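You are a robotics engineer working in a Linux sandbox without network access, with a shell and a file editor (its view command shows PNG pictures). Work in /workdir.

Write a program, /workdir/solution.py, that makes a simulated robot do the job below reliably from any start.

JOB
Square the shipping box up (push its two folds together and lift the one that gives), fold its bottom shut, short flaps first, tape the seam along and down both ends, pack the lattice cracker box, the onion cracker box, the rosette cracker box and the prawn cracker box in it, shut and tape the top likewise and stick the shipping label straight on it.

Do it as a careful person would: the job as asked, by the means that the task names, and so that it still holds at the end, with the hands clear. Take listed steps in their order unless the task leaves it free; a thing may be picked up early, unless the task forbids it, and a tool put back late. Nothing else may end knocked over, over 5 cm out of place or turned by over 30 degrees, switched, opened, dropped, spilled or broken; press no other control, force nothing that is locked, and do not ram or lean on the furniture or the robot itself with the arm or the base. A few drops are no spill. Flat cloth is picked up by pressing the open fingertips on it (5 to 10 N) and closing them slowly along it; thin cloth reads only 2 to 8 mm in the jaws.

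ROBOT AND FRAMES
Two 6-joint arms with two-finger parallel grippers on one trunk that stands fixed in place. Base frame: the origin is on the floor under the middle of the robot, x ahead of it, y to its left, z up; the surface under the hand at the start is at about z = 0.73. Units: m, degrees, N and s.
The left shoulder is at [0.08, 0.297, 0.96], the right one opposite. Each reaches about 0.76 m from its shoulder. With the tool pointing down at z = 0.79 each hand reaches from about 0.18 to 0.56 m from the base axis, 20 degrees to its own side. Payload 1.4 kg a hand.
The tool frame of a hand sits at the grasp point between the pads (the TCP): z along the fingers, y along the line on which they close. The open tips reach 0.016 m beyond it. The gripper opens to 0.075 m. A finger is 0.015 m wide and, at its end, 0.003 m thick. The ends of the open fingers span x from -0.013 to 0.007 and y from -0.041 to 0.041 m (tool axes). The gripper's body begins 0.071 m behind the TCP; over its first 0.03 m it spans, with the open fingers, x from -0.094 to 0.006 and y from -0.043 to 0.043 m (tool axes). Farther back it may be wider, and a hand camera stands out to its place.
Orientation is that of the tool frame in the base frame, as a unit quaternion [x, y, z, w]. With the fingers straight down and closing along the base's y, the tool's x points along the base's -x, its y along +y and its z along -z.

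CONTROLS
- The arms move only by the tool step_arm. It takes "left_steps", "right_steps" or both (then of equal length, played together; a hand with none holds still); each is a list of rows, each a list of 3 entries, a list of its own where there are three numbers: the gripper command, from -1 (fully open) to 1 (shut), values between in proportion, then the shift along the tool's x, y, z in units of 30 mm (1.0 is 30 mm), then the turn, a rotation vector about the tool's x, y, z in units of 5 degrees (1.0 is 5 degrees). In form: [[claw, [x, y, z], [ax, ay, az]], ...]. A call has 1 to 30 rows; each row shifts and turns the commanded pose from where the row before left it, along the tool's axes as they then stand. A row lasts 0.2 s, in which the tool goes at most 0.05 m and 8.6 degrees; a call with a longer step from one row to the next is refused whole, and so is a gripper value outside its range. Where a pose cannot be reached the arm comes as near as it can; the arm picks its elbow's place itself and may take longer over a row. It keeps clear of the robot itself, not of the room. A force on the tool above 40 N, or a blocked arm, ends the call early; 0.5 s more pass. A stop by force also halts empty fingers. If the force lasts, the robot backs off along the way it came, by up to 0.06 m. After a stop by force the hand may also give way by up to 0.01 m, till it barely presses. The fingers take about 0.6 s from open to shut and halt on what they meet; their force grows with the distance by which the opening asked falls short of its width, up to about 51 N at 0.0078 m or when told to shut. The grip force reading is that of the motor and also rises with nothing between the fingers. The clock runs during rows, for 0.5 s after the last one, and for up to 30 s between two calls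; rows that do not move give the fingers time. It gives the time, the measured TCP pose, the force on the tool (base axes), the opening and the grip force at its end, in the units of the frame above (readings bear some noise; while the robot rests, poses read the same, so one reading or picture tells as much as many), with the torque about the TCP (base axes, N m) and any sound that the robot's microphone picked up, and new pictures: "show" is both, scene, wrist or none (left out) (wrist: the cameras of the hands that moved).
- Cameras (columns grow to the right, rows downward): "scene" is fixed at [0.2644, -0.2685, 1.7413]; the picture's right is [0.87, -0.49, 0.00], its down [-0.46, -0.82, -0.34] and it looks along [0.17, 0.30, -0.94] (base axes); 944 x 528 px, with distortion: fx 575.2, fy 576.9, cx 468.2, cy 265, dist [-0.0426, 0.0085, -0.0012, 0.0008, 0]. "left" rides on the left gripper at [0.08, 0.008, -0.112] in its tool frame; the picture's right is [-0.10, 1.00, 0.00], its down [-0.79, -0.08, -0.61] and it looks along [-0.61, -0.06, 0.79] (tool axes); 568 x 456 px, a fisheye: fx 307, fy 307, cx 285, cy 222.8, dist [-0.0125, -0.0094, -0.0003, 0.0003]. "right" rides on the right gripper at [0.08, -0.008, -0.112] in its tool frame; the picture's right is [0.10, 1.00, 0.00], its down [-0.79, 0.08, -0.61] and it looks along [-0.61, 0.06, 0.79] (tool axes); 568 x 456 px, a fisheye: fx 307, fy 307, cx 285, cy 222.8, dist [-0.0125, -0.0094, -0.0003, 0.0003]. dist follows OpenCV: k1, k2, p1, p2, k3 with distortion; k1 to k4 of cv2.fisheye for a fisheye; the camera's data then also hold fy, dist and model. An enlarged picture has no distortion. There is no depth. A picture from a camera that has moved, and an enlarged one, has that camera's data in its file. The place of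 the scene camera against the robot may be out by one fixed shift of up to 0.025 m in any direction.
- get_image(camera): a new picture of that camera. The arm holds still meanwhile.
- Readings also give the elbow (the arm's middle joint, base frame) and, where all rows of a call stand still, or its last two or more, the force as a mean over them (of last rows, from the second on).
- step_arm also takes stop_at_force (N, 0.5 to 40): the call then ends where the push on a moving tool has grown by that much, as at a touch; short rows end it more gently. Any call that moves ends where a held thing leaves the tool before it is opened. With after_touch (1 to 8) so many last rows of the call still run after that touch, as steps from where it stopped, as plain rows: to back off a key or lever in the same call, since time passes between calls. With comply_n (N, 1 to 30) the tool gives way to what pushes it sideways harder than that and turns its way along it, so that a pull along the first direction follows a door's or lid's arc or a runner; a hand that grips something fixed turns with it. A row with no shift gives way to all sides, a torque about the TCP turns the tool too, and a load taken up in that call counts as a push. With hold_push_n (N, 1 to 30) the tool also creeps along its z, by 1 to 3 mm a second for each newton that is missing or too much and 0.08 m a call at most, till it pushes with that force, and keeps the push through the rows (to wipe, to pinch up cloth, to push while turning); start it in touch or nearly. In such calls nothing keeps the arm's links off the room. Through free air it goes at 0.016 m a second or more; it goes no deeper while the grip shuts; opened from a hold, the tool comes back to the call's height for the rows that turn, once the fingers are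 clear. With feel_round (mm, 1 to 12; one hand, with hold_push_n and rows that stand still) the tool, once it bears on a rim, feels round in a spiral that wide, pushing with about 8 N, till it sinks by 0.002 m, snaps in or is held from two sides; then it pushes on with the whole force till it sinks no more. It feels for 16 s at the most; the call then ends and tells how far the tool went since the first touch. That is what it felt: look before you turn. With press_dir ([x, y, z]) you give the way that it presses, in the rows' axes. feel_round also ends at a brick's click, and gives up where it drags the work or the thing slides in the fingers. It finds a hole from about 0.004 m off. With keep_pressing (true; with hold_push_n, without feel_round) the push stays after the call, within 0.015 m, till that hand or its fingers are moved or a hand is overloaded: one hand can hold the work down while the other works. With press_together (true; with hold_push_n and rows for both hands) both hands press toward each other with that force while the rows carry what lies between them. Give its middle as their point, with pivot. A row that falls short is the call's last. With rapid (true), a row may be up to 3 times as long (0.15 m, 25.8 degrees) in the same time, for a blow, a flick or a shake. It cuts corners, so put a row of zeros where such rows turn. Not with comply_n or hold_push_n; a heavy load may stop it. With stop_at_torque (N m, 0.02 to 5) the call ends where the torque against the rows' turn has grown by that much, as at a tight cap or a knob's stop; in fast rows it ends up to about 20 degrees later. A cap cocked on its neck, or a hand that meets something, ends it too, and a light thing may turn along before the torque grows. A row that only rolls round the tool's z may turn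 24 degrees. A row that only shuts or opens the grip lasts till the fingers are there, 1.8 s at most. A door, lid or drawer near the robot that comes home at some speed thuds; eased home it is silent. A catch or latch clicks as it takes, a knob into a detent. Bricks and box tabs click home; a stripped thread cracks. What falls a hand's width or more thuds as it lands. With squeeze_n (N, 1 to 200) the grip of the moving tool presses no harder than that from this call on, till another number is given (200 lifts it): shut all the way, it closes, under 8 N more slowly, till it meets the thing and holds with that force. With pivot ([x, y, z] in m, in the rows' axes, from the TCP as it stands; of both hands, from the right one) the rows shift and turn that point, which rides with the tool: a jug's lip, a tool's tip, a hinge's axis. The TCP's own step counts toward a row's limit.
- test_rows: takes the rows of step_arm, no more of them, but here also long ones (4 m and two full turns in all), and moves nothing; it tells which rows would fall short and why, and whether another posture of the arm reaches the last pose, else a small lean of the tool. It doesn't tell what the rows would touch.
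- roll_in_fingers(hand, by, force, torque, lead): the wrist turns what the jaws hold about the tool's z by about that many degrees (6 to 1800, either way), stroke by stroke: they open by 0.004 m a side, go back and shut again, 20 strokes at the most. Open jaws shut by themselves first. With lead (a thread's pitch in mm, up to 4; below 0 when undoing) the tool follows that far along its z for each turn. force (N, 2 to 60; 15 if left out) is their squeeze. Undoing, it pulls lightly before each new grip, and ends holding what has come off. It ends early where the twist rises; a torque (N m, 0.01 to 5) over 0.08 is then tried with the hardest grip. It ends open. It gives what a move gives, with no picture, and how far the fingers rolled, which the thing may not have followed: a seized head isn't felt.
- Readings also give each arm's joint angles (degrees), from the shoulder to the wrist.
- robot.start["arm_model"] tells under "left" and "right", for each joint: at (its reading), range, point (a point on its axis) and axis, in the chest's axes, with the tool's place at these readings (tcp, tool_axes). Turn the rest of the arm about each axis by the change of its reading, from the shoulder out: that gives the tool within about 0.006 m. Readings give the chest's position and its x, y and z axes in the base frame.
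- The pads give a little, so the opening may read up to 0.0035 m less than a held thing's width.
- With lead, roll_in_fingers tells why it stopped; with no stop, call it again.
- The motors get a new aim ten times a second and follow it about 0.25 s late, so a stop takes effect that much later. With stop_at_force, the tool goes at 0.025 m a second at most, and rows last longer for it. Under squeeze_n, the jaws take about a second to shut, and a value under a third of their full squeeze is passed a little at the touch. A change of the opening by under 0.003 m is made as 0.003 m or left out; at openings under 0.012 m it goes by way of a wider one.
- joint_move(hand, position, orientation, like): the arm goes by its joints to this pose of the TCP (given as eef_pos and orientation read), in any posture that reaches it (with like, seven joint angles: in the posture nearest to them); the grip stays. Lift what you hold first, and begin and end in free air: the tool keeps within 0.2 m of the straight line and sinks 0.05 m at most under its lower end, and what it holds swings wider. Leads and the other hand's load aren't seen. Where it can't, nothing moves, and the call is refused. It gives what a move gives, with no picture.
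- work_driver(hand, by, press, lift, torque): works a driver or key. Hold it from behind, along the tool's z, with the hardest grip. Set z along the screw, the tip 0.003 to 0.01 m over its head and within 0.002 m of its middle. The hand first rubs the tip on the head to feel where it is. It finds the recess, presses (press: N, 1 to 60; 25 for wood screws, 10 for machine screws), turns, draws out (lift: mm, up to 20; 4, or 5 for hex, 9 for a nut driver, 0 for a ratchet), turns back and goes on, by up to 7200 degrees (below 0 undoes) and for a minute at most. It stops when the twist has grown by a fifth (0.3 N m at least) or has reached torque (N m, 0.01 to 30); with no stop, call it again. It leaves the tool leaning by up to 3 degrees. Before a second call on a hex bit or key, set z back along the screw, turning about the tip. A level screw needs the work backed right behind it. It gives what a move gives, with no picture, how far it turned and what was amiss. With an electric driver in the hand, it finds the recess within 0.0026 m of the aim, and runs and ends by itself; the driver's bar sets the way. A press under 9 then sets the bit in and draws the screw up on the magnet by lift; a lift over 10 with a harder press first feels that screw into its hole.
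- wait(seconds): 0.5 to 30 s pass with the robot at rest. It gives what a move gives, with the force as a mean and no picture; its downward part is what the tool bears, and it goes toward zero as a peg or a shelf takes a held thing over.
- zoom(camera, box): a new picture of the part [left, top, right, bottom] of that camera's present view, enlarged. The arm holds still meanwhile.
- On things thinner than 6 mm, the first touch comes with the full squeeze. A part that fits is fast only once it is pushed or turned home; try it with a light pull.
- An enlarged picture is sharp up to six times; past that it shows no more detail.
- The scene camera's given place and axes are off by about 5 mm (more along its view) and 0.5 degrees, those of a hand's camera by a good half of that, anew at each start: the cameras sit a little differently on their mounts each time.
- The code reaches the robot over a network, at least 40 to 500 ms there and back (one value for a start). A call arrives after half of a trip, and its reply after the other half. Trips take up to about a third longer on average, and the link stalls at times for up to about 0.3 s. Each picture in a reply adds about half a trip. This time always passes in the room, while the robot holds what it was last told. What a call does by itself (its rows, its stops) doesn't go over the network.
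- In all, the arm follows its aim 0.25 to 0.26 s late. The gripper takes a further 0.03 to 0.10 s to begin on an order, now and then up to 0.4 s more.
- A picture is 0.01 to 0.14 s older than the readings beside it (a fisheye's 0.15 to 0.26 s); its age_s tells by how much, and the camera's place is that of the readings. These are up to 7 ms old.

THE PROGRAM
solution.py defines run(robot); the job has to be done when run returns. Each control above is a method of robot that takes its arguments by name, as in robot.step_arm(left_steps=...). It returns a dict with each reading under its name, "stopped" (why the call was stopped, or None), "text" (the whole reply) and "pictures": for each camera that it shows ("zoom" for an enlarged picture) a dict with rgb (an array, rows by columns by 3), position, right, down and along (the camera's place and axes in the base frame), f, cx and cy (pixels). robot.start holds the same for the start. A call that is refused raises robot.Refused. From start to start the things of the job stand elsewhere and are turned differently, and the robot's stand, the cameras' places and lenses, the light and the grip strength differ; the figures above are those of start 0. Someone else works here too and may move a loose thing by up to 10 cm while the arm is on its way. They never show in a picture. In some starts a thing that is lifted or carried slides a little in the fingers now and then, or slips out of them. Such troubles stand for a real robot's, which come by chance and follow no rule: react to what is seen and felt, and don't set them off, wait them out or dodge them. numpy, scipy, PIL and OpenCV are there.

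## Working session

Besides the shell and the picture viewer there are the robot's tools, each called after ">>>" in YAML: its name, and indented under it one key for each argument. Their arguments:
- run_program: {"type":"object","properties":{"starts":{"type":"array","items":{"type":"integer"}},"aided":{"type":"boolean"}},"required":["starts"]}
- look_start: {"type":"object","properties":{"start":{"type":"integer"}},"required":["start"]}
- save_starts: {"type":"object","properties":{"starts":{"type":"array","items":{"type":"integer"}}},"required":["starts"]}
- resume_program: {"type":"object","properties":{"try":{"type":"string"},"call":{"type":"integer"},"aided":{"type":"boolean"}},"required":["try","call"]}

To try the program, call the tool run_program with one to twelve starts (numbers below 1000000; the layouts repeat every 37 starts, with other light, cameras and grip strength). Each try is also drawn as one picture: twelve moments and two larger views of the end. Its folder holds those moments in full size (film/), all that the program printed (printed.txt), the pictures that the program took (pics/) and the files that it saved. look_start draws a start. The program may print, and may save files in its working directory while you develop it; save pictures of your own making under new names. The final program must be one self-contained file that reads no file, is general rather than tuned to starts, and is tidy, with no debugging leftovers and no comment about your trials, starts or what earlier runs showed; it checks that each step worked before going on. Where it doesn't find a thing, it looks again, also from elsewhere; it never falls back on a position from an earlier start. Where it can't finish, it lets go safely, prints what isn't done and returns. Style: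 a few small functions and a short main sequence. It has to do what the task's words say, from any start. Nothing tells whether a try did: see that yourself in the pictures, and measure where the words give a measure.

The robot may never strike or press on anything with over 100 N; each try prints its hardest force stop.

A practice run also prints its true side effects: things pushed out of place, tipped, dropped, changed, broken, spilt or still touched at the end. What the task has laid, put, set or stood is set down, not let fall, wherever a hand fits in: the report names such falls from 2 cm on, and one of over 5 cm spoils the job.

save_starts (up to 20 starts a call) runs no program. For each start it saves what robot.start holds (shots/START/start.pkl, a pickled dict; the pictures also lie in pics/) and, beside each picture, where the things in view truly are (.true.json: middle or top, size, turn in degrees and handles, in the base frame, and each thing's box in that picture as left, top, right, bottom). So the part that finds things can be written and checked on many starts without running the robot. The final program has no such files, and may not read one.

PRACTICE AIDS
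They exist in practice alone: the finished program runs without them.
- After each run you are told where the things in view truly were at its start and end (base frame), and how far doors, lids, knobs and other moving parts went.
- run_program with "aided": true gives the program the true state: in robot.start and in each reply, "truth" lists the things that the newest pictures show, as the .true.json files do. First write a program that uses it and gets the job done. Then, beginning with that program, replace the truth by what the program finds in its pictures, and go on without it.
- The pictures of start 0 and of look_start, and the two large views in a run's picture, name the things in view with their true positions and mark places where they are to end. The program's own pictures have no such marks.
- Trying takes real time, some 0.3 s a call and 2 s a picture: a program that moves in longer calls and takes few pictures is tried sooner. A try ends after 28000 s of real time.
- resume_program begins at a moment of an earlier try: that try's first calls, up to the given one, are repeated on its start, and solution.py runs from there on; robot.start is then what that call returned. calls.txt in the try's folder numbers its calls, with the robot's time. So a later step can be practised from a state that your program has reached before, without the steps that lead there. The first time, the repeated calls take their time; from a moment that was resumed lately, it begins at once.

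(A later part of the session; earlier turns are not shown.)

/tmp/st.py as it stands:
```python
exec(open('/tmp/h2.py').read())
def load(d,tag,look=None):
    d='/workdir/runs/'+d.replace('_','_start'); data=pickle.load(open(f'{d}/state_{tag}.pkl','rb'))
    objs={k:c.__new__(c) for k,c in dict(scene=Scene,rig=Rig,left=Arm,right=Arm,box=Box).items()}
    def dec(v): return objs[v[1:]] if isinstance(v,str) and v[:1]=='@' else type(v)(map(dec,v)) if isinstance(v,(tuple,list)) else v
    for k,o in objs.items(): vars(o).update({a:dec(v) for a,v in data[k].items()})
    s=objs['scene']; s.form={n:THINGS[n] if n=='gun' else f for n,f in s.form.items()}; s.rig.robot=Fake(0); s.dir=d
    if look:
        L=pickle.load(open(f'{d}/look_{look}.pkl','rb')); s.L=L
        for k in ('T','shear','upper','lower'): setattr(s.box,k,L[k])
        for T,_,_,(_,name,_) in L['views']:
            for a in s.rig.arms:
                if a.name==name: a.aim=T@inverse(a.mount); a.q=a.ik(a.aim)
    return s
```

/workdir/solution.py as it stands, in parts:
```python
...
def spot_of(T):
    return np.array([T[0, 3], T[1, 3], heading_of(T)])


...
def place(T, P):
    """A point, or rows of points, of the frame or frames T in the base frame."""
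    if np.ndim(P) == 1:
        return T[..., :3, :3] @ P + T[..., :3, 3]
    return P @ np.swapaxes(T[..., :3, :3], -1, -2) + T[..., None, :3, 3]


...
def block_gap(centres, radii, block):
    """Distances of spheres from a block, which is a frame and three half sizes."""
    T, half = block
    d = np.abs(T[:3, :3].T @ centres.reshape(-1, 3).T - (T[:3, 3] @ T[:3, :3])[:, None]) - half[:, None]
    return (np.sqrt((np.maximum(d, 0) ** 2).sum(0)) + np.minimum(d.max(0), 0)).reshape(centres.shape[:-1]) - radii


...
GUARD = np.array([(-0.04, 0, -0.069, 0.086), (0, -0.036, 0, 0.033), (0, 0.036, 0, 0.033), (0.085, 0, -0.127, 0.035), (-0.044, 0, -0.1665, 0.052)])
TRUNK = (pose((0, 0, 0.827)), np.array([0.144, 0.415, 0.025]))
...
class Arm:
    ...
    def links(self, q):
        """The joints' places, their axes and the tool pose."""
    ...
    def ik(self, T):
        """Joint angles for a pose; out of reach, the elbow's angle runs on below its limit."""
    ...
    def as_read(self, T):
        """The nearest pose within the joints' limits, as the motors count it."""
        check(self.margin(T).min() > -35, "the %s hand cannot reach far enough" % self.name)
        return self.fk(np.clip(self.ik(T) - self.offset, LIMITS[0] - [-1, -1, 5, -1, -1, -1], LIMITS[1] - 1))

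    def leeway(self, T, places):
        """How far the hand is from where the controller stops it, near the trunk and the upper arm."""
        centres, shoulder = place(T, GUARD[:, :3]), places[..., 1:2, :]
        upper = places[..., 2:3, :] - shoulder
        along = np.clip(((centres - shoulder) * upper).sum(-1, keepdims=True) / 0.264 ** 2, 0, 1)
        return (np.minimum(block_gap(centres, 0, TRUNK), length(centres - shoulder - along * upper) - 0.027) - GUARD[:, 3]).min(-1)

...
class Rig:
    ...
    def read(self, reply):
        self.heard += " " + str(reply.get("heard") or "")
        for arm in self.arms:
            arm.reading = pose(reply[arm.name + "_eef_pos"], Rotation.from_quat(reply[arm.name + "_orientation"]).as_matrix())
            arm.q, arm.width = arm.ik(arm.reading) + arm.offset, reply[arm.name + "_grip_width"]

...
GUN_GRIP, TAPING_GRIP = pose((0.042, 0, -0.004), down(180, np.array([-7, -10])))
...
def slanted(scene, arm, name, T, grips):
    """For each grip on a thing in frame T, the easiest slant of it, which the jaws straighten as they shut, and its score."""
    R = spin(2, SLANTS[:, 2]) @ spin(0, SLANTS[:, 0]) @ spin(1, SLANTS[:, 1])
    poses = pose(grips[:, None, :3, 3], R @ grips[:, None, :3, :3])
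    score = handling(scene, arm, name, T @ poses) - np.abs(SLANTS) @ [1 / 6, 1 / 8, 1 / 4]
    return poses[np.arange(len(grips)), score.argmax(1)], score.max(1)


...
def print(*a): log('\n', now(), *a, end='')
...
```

```bash
cd /workdir; cat > /tmp/g1.py <<'EOF'
exec(open('/tmp/st.py').read())
for d in ('122_18','122_22','122_21','122_23','122_28'):
    s=load(d,5); r=s.rig.right; G=s.at['gun']; T=G@slanted(s,r,'gun',G,GUN_GRIP[None])[0][0]; R=r.as_read(T)
    f=lambda T:1000*r.leeway(T,r.links(r.ik(T))[0])
    print(d,spot_of(G),'off',r.offset.round(1),'true %.0f read %.0f'%(f(T),f(R)),(1000*(block_gap(place(R,GUARD[:,:3]),0,TRUNK)-GUARD[:,3])).round(),r.ik(R).round())
P=pickle.load(open('/workdir/runs/104_start8/probe.pkl','rb')); print(type(P),len(P),str(P[0])[:600] if isinstance(P,list) else P.keys())
EOF
python3 /tmp/g1.py; tail -30 runs/104_start8/solution.py | cut -c1-260
```

```text
122_18 [ -0.002  -0.515 -31.121] off [ 1.7 -0.2  0.2 -0.6  1.5  1.9] true 14 read 12 [ 12.  67. 124. 131.  65.] [-109.   17.  147.   17.   87.  102.]
122_22 [  0.003  -0.515 -42.314] off [ 0.1 -0.2  0.2 -0.7  0.8  1.2] true 10 read 9 [  9.  77. 128. 142.  54.] [-110.   17.  150.   11.   83.  111.]
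122_21 [ -0.014  -0.507 -22.966] off [-1.2  0.3 -0.3  0.2 -0.6  1.8] true 15 read 15 [ 15.  51. 117. 123.  76.] [-114.   25.  137.   29.   84.   86.]
122_23 [ -0.006  -0.67  -20.164] off [-2.1 -0.3  1.2  3.5 -0.5 -3.2] true 167 read 186 [186. 231. 296. 277. 216.] [-101.   40.  106.   28.   84.  100.]
122_28 [ -0.002  -0.589 -31.488] off [-0.2 -0.2  0.2  0.6  0.9 -0.7] true 85 read 88 [ 88. 143. 203. 204. 124.] [-106.   28.  131.   19.   82.  106.]
<class 'list'> 500 (array([[[-0.922,  0.364,  0.133,  0.313],
        [ 0.358,  0.931, -0.068, -0.442],
        [-0.148, -0.015, -0.989,  0.966],
        [ 0.   ,  0.   ,  0.   ,  1.   ]],

       [[-0.969,  0.218,  0.113,  0.323],
        [ 0.214,  0.976, -0.052, -0.431],
        [-0.122, -0.026, -0.992,  0.933],
        [ 0.   ,  0.   ,  0.   ,  1.   ]],

       [[-0.993,  0.067,  0.092,  0.329],
        [ 0.064,  0.997, -0.038, -0.419],
        [-0.095, -0.032, -0.995,  0.899],
        [ 0.   ,  0.   ,  0.   ,  1.   ]],

       [[-0.994, -0.085,  0.07 ,  0.33 ],
        [-0.088,  0.996, -0.027, -0.404],
     
STEPS = (make_room, unfold, stand_up, fold_short_flaps, fold_long_flaps, tape_seam, turn_over, pack,
         fold_short_flaps, fold_long_flaps, tape_seam, stick_label, tidy_up)


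def run(robot):
    scene = Scene(Rig(robot))
    scene.survey()
    box = Box(scene, scene.at.pop("flat") @ LYING, 2)
    for step in STEPS:
        step(box)
import pickle
def run(robot):
    rig = Rig(robot); scene = Scene(rig); arm = rig.right; out = []; rng = np.random.default_rng(1)
    scene.park(rig.left); rig.transit(arm, pose((0.3, -0.45, 1.0), down(-30, 10)), [])
    while len(out) < 500:
        a = rng.uniform(-110, 70); start = arm.axis + 0.42 * toward(a); start[2] = rng.uniform(0.75, 1.0)
        end = np.array([rng.uniform(-0.05, 0.1), rng.uniform(-0.35, 0.1) if a > 0 else rng.uniform(-0.36, -0.25), start[2] + rng.uniform(-0.02, 0.02)])
        R = down(a + rng.uniform(-70, 70), rng.uniform(-35, 75)) @ spin(2, rng.uniform(-115, 115))
        way = np.array([pose(start + (end - start) * k, R) for k in np.arange(0, 1, 0.012 / length(end - start))])
        cl = arm.clearance(way, [], floor=0.5); mg = arm.margin(way)
        i = int(np.argmax(cl < 0.1)); way, cl, mg = way[i:i + 22], cl[i:i + 22], mg[i:i + 22]
        bad = np.flatnonzero((mg < 2) | (cl < -0.03)); n = bad[0] if len(bad) else len(way)
        if n < 4 or cl[:n].min() > 0.045 or cl[0] < 0.06: continue
        q0, q1 = arm.ik(arm.sent), arm.ik(way[0]); lead = arm.fk(q0 + (q1 - q0) * np.arange(1, 8)[:, None] / 8)
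        if arm.clearance(lead, [], floor=0.5).min() < 0.06: continue
        way = np.concatenate([lead, way[:n]]); D = inverse(np.concatenate([[arm.sent], way[:-1]])) @ way
        rows = [[-1, list(d / 0.03), list(w / 5)] for d, w in zip(D[:, :3, 3], Rotation.from_matrix(D[:, :3, :3]).as_rotvec(degrees=True))]
        try: out.append((way, robot.test_rows(right_steps=rows)["text"]))
        except robot.Refused as e: out.append((way, "REF " + str(e)))
        if len(out) % 20 == 0: pickle.dump(out, open("probe.pkl", "wb"))
```

```bash
cd /workdir; wc -l src/*.py
```

```text
   162 src/a_geometry.py
   302 src/b_arms.py
   332 src/c_vision.py
   245 src/d_scene.py
   118 src/e_poses.py
   203 src/e_things.py
   346 src/f_box.py
   177 src/g_fold.py
   123 src/h_tape.py
    64 src/i_flip.py
    52 src/j_pack.py
    73 src/k_label.py
    96 src/x_main.py
   162 src/y_dev.py
    29 src/z_main.py
  2484 total
```

```bash
cd /workdir; cat src/a_geometry.py src/b_arms.py
```

```text
"""Squares up a shipping box, closes and tapes its bottom, packs it, closes and tapes its top and labels it.

Lengths are in metres, angles in degrees, and poses are 4 x 4 matrices in the base frame. In the box's own
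frames x runs along the seam, from its left end to its right end, and y points away from the robot.
"""
import copy
import itertools
import re

import cv2
import numpy as np
from scipy.optimize import least_squares
from scipy.spatial.transform import Rotation

X, Y, Z = EYE = np.eye(3)
TABLE = 0.73
OPEN = 0.075
RANDOM = np.random.default_rng(0)


class Trouble(Exception):
    """A step did not have the effect that it should have."""


def check(condition, complaint):
    if not condition:
        raise Trouble(complaint)


def succeeds(action, subject):
    subject.rig.stops = 0
    try:
        action(subject)
    except Trouble as trouble:
        print("Trouble:", trouble)
        return False
    return True


# ---------------------------------------------------------------- geometry

def length(v):
    return np.sqrt(np.einsum("...i,...i", v, v))


def unit(v):
    return np.asarray(v, float) / length(v)[..., None]


def grid(*axes):
    return np.stack(np.meshgrid(*axes, indexing="ij"), -1).reshape(-1, len(axes)).astype(float)


def spin(axis, angle):
    """Rotation about coordinate axis 0, 1 or 2; angle may be an array."""
    t, i, j = np.radians(angle), (axis + 1) % 3, (axis + 2) % 3
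    R = np.zeros(np.shape(t) + (3, 3))
    R[..., axis, axis] = 1
    R[..., i, i] = R[..., j, j] = np.cos(t)
    R[..., j, i], R[..., i, j] = np.sin(t), -np.sin(t)
    return R


def toward(heading):
    return spin(2, heading)[..., 0]


def heading_of(T):
    return np.degrees(np.arctan2(T[..., 1, 0], T[..., 0, 0]))


def wrapped(angle, period=360):
    return (angle + period / 2) % period - period / 2


def pose(p=(0, 0, 0), R=EYE):
    T = np.zeros(np.broadcast_shapes(np.shape(p)[:-1], np.shape(R)[:-2]) + (4, 4))
    T[..., :3, :3], T[..., :3, 3], T[..., 3, 3] = R, p, 1
    return T


def level(spot, z):
    """The level frame at height z over a spot (x, y, heading)."""
    spot = np.asarray(spot, float)
    return pose(spot * [1, 1, 0] + z * Z, spin(2, spot[..., 2]))


def spot_of(T):
    return np.array([T[0, 3], T[1, 3], heading_of(T)])


def shifted(T, d):
    return pose(T[..., :3, 3] + d, T[..., :3, :3])


def raised(T, dz):
    return shifted(T, dz * Z)


def backed(T, distance):
    return shifted(T, -distance * T[..., :3, 2])


def nudged(T, change):
    return pose(T[..., :3, 3] + change[..., 3:], Rotation.from_rotvec(change[..., :3], degrees=True).as_matrix() @ T[..., :3, :3])


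def difference(A, B):
    """The change that nudges B into A."""
    turn = Rotation.from_matrix((A @ inverse(B))[..., :3, :3]).as_rotvec(degrees=True)
    return np.concatenate([turn, (A - B)[..., :3, 3]], -1)


def apart(A, B):
    """The distance between two poses, with six degrees counting as a centimetre."""
    change = difference(A, B)
    return length(change[3:]) + length(change[:3]) / 600


def blend(A, B, share):
    return nudged(A, share * difference(B, A))


def inverse(T):
    return np.linalg.inv(T)


def place(T, P):
    """A point, or rows of points, of the frame or frames T in the base frame."""
    if np.ndim(P) == 1:
        return T[..., :3, :3] @ P + T[..., :3, 3]
    return P @ np.swapaxes(T[..., :3, :3], -1, -2) + T[..., None, :3, 3]


def frame(z, x):
    y = unit(np.cross(z, x))
    return np.array([np.cross(y, unit(z)), y, unit(z)]).T


def down(heading=0, pitch=0):
    """Fingers down, then swung by pitch toward the heading."""
    return spin(2, heading) @ spin(1, -np.asarray(pitch)) @ np.diag([-1., 1, -1])


def tip_at(p, R, x=-0.003):
    """The tool pose that has the end of the fingers, at x across their width, at p."""
    return pose(np.asarray(p) - R @ [x, 0, 0.016], R)


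def goal_in(frames, goal):
    """A goal is a pose, or a pose and the force with which to push there; returns both in the base frame."""
    T, force = goal if isinstance(goal, tuple) else (goal, 0 * Z)
    return frames @ T, frames[..., :3, :3] @ force


def block_gap(centres, radii, block):
    """Distances of spheres from a block, which is a frame and three half sizes."""
    T, half = block
    d = np.abs(T[:3, :3].T @ centres.reshape(-1, 3).T - (T[:3, 3] @ T[:3, :3])[:, None]) - half[:, None]
    return (np.sqrt((np.maximum(d, 0) ** 2).sum(0)) + np.minimum(d.max(0), 0)).reshape(centres.shape[:-1]) - radii


# ---------------------------------------------------------------- the arms

LIMITS = np.array([[-148, -88, 28.8, -88, 2, -118], [148, 118, 175, 88, 178, 118]])
STIFFNESS = np.array([80, 80, 80, 10, 10, 10])
WRIST = np.array([0.044, 0, 0.1665])
FINGER = [(0.003, 0.012, 0.004), (-0.009, 0.012, 0.004), (0.002, -0.025, 0.005), (-0.045, -0.025, 0.005),
          (0, -0.055, 0.007), (-0.07, -0.052, 0.006)]
PALM = [(x, y, -0.086, 0.016) for y in (-0.028, 0.028) for x in (-0.079, -0.044, -0.009)] + [
    (-0.044, 0, -0.122, 0.036), (-0.044, 0, -0.1665, 0.04), (0.03, 0, -0.122, 0.012), (0.085, 0, -0.118, 0.022)]
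GUARD = np.array([(-0.04, 0, -0.069, 0.086), (0, -0.036, 0, 0.033), (0, 0.036, 0, 0.033), (0.085, 0, -0.127, 0.035), (-0.044, 0, -0.1665, 0.052)])
TRUNK = (pose((0, 0, 0.827)), np.array([0.144, 0.415, 0.025]))
STRAIGHT_EDGE, SLANTED_EDGE = 0.007, -0.013


class Arm:
    """One arm. Angles and poses are the true ones: what the motors read plus the offsets found by the camera."""

    def __init__(self, name, side):
        self.name, self.side = name, side
        self.axis = np.array([0.06, 0.3 * side, 0.96])
        self.offset, self.seat, self.lag, self.miss = np.zeros((4, 6))
        self.jaws = self.width = OPEN
        self.q = self.reading = self.aim = self.sent = self.camera = self.grip = None
        self.folded = np.array([5 if side > 0 else -65, -35, 110, 65, 90, 0.])
        self.carry(None)

    def carry(self, spheres, weight=0., centre=(0, 0, 0), tip=(0, 0, 0.016), name=None):
        """Notes what the hand holds, and the point at which it pushes on things."""
        self.holds = name
        self.held = np.zeros((0, 4)) if spheres is None else np.array(spheres)
        self.weight, self.centre, self.tip = weight, np.array(centre), np.array(tip)

    @property
    def pose(self):
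        return self.fk(self.q)

    @property
    def mount(self):
        return self.camera @ nudged(pose(), self.seat)

    def links(self, q):
        """The joints' places, their axes and the tool pose."""
        s, R, p, places, axes = self.side, EYE, self.axis, [], []
        chain = ((2, -s, (0.02, 0, 0)), (1, 1, (0, 0, 0.264)), (1, 1, (-0.06, 0, 0.245)),
                 (1, 1, (0, 0, 0.074)), (0, -s, (0, 0, 0)), (2, -s, WRIST))
        for i, (axis, sign, step) in enumerate(chain):
            R = R @ spin(axis, sign * (q[..., i] - 90 * (i == 4)))
            places.append(p + 0 * R[..., 0])
            axes.append(sign * R[..., axis])
            p = p + R @ step
        return np.stack(places, -2), np.stack(axes, -2), pose(p, R)

    def fk(self, q):
        return self.links(q)[2]

    def ik(self, T):
        """Joint angles for a pose; out of reach, the elbow's angle runs on below its limit."""
        R, angle = T[..., :3, :3], lambda y, x: np.degrees(np.arctan2(y, x))
        wrist = T[..., :3, 3] - R @ WRIST - self.axis
        swing = angle(wrist[..., 1], wrist[..., 0])
        M = spin(2, -swing) @ R
        pitch = (angle(M[..., 0, 2], M[..., 2, 2]) + 45) % 360 - 45
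        yaw = np.degrees(np.arcsin(np.clip(-M[..., 1, 2], -1, 1)))
        M = spin(0, -yaw) @ spin(1, -pitch) @ M
        r = length(wrist[..., :2]) - 0.02 - 0.074 * np.sin(np.radians(pitch))
        z = wrist[..., 2] - 0.074 * np.cos(np.radians(pitch))
        a, b = 0.264, np.hypot(0.06, 0.245)
        cosine = (r * r + z * z - a * a - b * b) / (2 * a * b)
        bend = np.arccos(np.clip(cosine, -1, 1))
        shoulder = angle(r, z) - angle(b * np.sin(bend), a + b * np.cos(bend))
        elbow = np.degrees(bend) + angle(0.06, 0.245)
        return np.stack([-self.side * swing, shoulder, elbow - 100 * np.maximum(cosine - 1, 0), pitch - shoulder - elbow,
                         90 - self.side * yaw, -self.side * angle(M[..., 1, 0], M[..., 0, 0])], -1)

    def margin(self, T, force=None):
        """Degrees that are left to the nearest joint limit; those of a nearly straight elbow count for less."""
        q = (self.ik(T) if force is None else self.pushing(T, force)) - self.offset
        return np.minimum((q - LIMITS[0]) * [1, 1, 0.6, 1, 1, 1], LIMITS[1] - q).min(-1)

    def pushing(self, T, force):
        """The aim at which the soft joints bear the load and push with this force at pose T."""
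        q = self.ik(T)
        places, axes, _ = self.links(q)
        moment = sum(np.cross(place(T, point)[..., None, :] - places, np.asarray(push)[..., None, :])
                     for push, point in ((force, self.tip), (self.weight * Z, self.centre)))
        return q + np.degrees((axes * moment).sum(-1) / STIFFNESS)

    def aim_for(self, T, force):
        """The pose to ask for; one much farther from the hand would count as a blocked arm."""
        q = self.ik(T)
        give = self.pushing(T, force) + self.lag - q
        return self.fk(q + give * 0.095 / max(length(self.fk(q + give)[:3, 3] - T[:3, 3]), 0.095))

    def as_read(self, T):
        """The nearest pose within the joints' limits, as the motors count it."""
        check(self.margin(T).min() > -35, "the %s hand cannot reach far enough" % self.name)
        return self.fk(np.clip(self.ik(T) - self.offset, LIMITS[0] - [-1, -1, 5, -1, -1, -1], LIMITS[1] - 1))

    def leeway(self, T, places):
        """How far the hand is from where the controller stops it, near the trunk and the upper arm."""
        centres, shoulder = place(T, GUARD[:, :3]), places[..., 1:2, :]
        upper = places[..., 2:3, :] - shoulder
        along = np.clip(((centres - shoulder) * upper).sum(-1, keepdims=True) / 0.264 ** 2, 0, 1)
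        return (np.minimum(block_gap(centres, 0, TRUNK), length(centres - shoulder - along * upper) - 0.027) - GUARD[:, 3]).min(-1)

    def spheres(self, T=None, width=None, links=None):
        """Centres and radii of spheres that cover the hand, the arm and what it holds."""
        T, y = self.pose if T is None else T, (self.width if width is None else width) / 2 + 0.002
        hand = np.vstack([[(x, s * y, z, r) for s in (-1, 1) for x, z, r in FINGER], PALM])
        places, axes, _ = links or self.links(self.ik(T))
        shoulder, elbow, knuckle, wrist = (places[..., i, :] for i in (1, 2, 3, 4))
        arm = [wrist + 0.07 * self.side * axes[..., 4, :], knuckle + 0.04 * self.side * axes[..., 4, :]]
        arm += [shoulder + k * (elbow - shoulder) for k in (0.3, 0.65, 1)]
        arm += [elbow + k * (knuckle - elbow) for k in (0.25, 0.5, 0.75, 1)]
        centres = np.concatenate([place(T, hand[:, :3]), np.stack(arm, -2), place(T, self.held[:, :3])], -2)
        return centres, np.r_[hand[:, 3], [0.034] * 2, [0.045] * 3, [0.04] * 4, self.held[:, 3]]

    def clearance(self, T, blocks, width=None, other=None, floor=TABLE):
        """The least gap between the arm and the floor, the blocks, the trunk and the other arm's spheres."""
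        links = self.links(self.ik(T))
        centres, radii = self.spheres(T, width, links)
        gap = np.minimum(centres[..., 2] - radii - floor, np.where(np.arange(len(radii)) > 30, block_gap(centres, radii, TRUNK), 1))
        for block in blocks:
            gap = np.minimum(gap, block_gap(centres, radii, block))
        for centre, radius in zip(*other or ((), ())):
            gap = np.minimum(gap, length(centres - centre) - radius - radii - 0.02)
        return np.minimum(gap.min(-1), self.leeway(T, links[0]) + 0.003)

    def ease(self, frames, goal, blocks, width=0.06, floor=TABLE - 0.04, least=-10):
        """For a goal in each of the frames, the joints' margin or, if that is less, the clearance in steps of 2 mm."""
        T, force = goal_in(frames, goal)
        shape, score = T.shape[:-2], []
        T, force = T.reshape(-1, 4, 4), np.broadcast_to(force, shape + (3,)).reshape(-1, 3)
        for i in range(0, len(T), 1000):
            part = T[i:i + 1000]
            margin = self.margin(part, force[i:i + 1000] if self.weight or force.any() else None)
            near = margin > least
            margin[near] = np.minimum(margin[near], 500 * self.clearance(part[near], blocks, width, floor=floor))
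            score += list(margin)
        return np.reshape(score, shape)

    def easiest(self, within, poses, blocks, width=0.06, floor=TABLE - 0.04, cost=0.):
        """The easiest of several poses in a frame, or the first that is easy enough, and its score."""
        score = self.ease(within, poses, blocks, width, floor)
        best = (np.minimum(score, 10) - cost).argmax()
        return poses[best], score[best]

    def route(self, goal, blocks, other):
        """Poses that lead to the goal by two via points of the joints, clear of the blocks and the other arm."""
        ends = np.array([self.aim, goal])
        first, last = self.ik(ends)
        width, share = max(self.width, self.jaws), np.linspace(0, 1, 13)[1:, None]
        room = self.clearance(ends, blocks, width, other) - 0.003

        def cost(vias):
            knots = np.concatenate([np.tile(first, (len(vias), 1, 1)), vias, np.tile(last, (len(vias), 1, 1))], 1)
            T = self.fk((knots[:, :-1, None] * (1 - share) + knots[:, 1:, None] * share).reshape(len(vias), -1, 6))
            P = T[..., :3, 3]
            need = np.minimum(0.035, (room + 0.3 * length(P[:, :, None] - ends[:, :3, 3])).min(-1))
            lack = np.maximum(need - self.clearance(T, blocks, width, other), 0).max(1)
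            way = length(np.diff(P, axis=1)).sum(1) + np.abs(np.diff(knots, axis=1)).max(-1).sum(1) / 400
            return 100 * lack + way, lack

        vias, spare = np.array([[first + (last - first) * k / 3 for k in (1, 2)]]), np.array([6, 6, 6, 6, 22, 6])
        costs, lack = cost(vias)
        for count, spread in enumerate((30, 30, 15, 15, 8, 40, 20, 10)):
            if lack[costs.argmin()] < (0.004 if count > 4 else 1e-6 if count == 0 else -1):
                break
            noise = RANDOM.normal(size=(60, 2, 6)) * spread * [0.6, 0.7, 0.7, 1, 1, 1] * (np.arange(60) > 0)[:, None, None]
            vias = np.clip(vias[[costs.argmin()]] + noise, LIMITS[0] + self.offset + spare, LIMITS[1] + self.offset - spare)
            costs, lack = cost(vias)
        knots = [first, *vias[costs.argmin()], last]
        return [self.fk(q) for a, b in zip(knots, knots[1:]) for q in np.linspace(a, b, max(5, int(np.abs(b - a).max() / 8)))[1:]]


def stepped(ways, speed, turn):
    """Cuts the arms' ways into equal numbers of steps; the first pose of a way is where it begins."""
    steps = {arm: [] for arm in ways}
    for i in range(max(map(len, ways.values())) - 1):
        legs = {arm: (way + way[-1:] * (i + 1))[i:i + 2] for arm, way in ways.items()}
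        changes = [difference(*leg) for leg in legs.values()]
        count = int(np.ceil(max(max(length(d[:3]) / turn, length(d[3:]) / speed, 1e-3) for d in changes)))
        for arm, leg in legs.items():
            steps[arm] += [blend(*leg, (k + 1) / count) for k in range(count)]
    return steps


class Rig:
    """Moves the two arms."""

    def __init__(self, robot):
        self.robot, self.heard, self.stops = robot, "", 0
        self.left, self.right = self.arms = Arm("left", 1), Arm("right", -1)
        self.read(robot.start)
        for arm in self.arms:
            arm.aim = arm.sent = arm.pose
            arm.camera = inverse(arm.pose) @ camera_pose(robot.start["pictures"][arm.name])

    def other(self, arm):
        return self.left if arm is self.right else self.right

    def read(self, reply):
        self.heard += " " + str(reply.get("heard") or "")
        for arm in self.arms:
            arm.reading = pose(reply[arm.name + "_eef_pos"], Rotation.from_quat(reply[arm.name + "_orientation"]).as_matrix())
            arm.q, arm.width = arm.ik(arm.reading) + arm.offset, reply[arm.name + "_grip_width"]

    def play(self, ways, speed=0.03, turn=6, hold=0, **options):
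        """Takes the arms' aims through the poses of their ways, together; a stop by force ends that."""
        ways = stepped({arm: [arm.aim] + way for arm, way in ways.items()}, speed, turn)
        for arm, way in ways.items():
            arm.aim, ways[arm] = way[-1], list(arm.as_read(np.array(way + way[-1:] * hold)))
        while any(ways.values()):
            ways = stepped({arm: [arm.sent] + way for arm, way in ways.items()}, 0.049, 8.5)
            stopped, done = self.send({arm: way[:30] for arm, way in ways.items()}, options), 30
            if stopped and "left the tool" not in stopped:
                self.stops += 1
                return check(self.stops < 12, "the arms keep running into things")
            if stopped:
                done = 1 + np.argmin(sum(length(np.array(way[:30])[:, :3, 3] - arm.sent[:3, 3]) for arm, way in ways.items()))
            ways = {arm: way[done:] for arm, way in ways.items()}

    def send(self, ways, options):
        """One call of step_arm; returns why it was stopped, if it was."""
        steps = {}
        for arm, way in ways.items():
            D = inverse(np.array([arm.sent] + way[:-1])) @ way
            turns = Rotation.from_matrix(D[:, :3, :3]).as_rotvec(degrees=True)
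            steps[arm.name + "_steps"] = [[1 - 2 * arm.jaws / OPEN, list(d / 0.03), list(w / 5)] for d, w in zip(D[:, :3, 3], turns)]
        try:
            reply = self.robot.step_arm(**steps, **options)
        except self.robot.Refused as refusal:
            raise Trouble("a move was refused: %s" % refusal)
        self.read(reply)
        for arm, way in ways.items():
            arm.sent = way[-1]
            if reply["stopped"] or arm.name + " hand out of reach" in reply["text"]:
                arm.sent, arm.aim = arm.reading, arm.pose
        return reply["stopped"]

    def go(self, goals, within=pose(), learn=0., slack=0.04, touching=(), **options):
        """Moves through one goal or a list of goals for each arm, and returns the larger miss.

        With learn, that share of the last miss is added to the aim, up to slack, to make up for the joints'
        friction. For an arm that is touching a surface, the miss along its push is left out of that.
        """
        ways, last = {}, {}
        for arm, way in goals.items():
            way = [goal_in(within, goal) for goal in (way if isinstance(way, list) else [way])]
            arm.lag = arm.lag + learn * arm.miss if learn else np.zeros(6)
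            T, force = way[-1]
            aim = arm.fk(arm.ik(T) + arm.lag)
            if arm in touching:
                aim = shifted(aim, (place(T, arm.tip) - place(aim, arm.tip)) @ unit(force) * unit(force))
            share = slack / max(length(aim[:3, 3] - T[:3, 3]), slack)
            arm.lag = np.clip(share * (arm.ik(aim) - arm.ik(T)), -15, 15)
            ways[arm], last[arm] = [arm.aim_for(*goal) for goal in way], way[-1]
        self.play(ways, **options)
        errors = []
        for arm, (T, force) in last.items():
            error = place(T, arm.tip) - place(arm.pose, arm.tip)
            if arm in touching:
                depth = error @ unit(force) * unit(force)
                T, error = shifted(T, -depth), error - depth
            arm.miss = arm.ik(T) - arm.q
            errors.append(length(error))
        return max(errors)

    def settle(self, goals, within=pose(), tries=2, tolerance=0.005, learn=1., speed=0.012, **options):
        """Goes to the goals and corrects the aim until the hands are there."""
        for _ in range(tries):
            error = self.go(goals, within, learn, speed=speed, **options)
            if error < tolerance:
                break
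        return error

    def grip(self, arm, width, rows=3, **options):
        arm.jaws = width
        self.play({arm: [arm.aim]}, hold=rows, **options)

    def transit(self, arm, goal, blocks, width=None, speed=0.04):
        """Goes to a pose in free air by a way that keeps clear of things."""
        arm.jaws = arm.jaws if width is None else width
        for attempt in range(3):
            self.go({arm: arm.route(goal, blocks, self.other(arm).spheres())}, speed=speed, turn=speed * 180)
            if apart(arm.reading, arm.as_read(goal)) < 0.06:
                return
            if attempt == 1 and not arm.holds:
                self.unwind(arm)
        raise Trouble("the %s hand did not get to where it was sent" % arm.name)

    def unwind(self, arm):
        """Folds an arm up by its joints, out of a posture in which it is stuck."""
        T = arm.fk(arm.folded)
        try:
            self.read(self.robot.joint_move(hand=arm.name, position=list(T[:3, 3]), like=list(np.insert(arm.folded, 2, 0)),
                                            orientation=list(Rotation.from_matrix(T[:3, :3]).as_quat())))
        except self.robot.Refused as refusal:
            raise Trouble("a move was refused: %s" % refusal)
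        arm.sent, arm.aim = arm.reading, arm.pose
```

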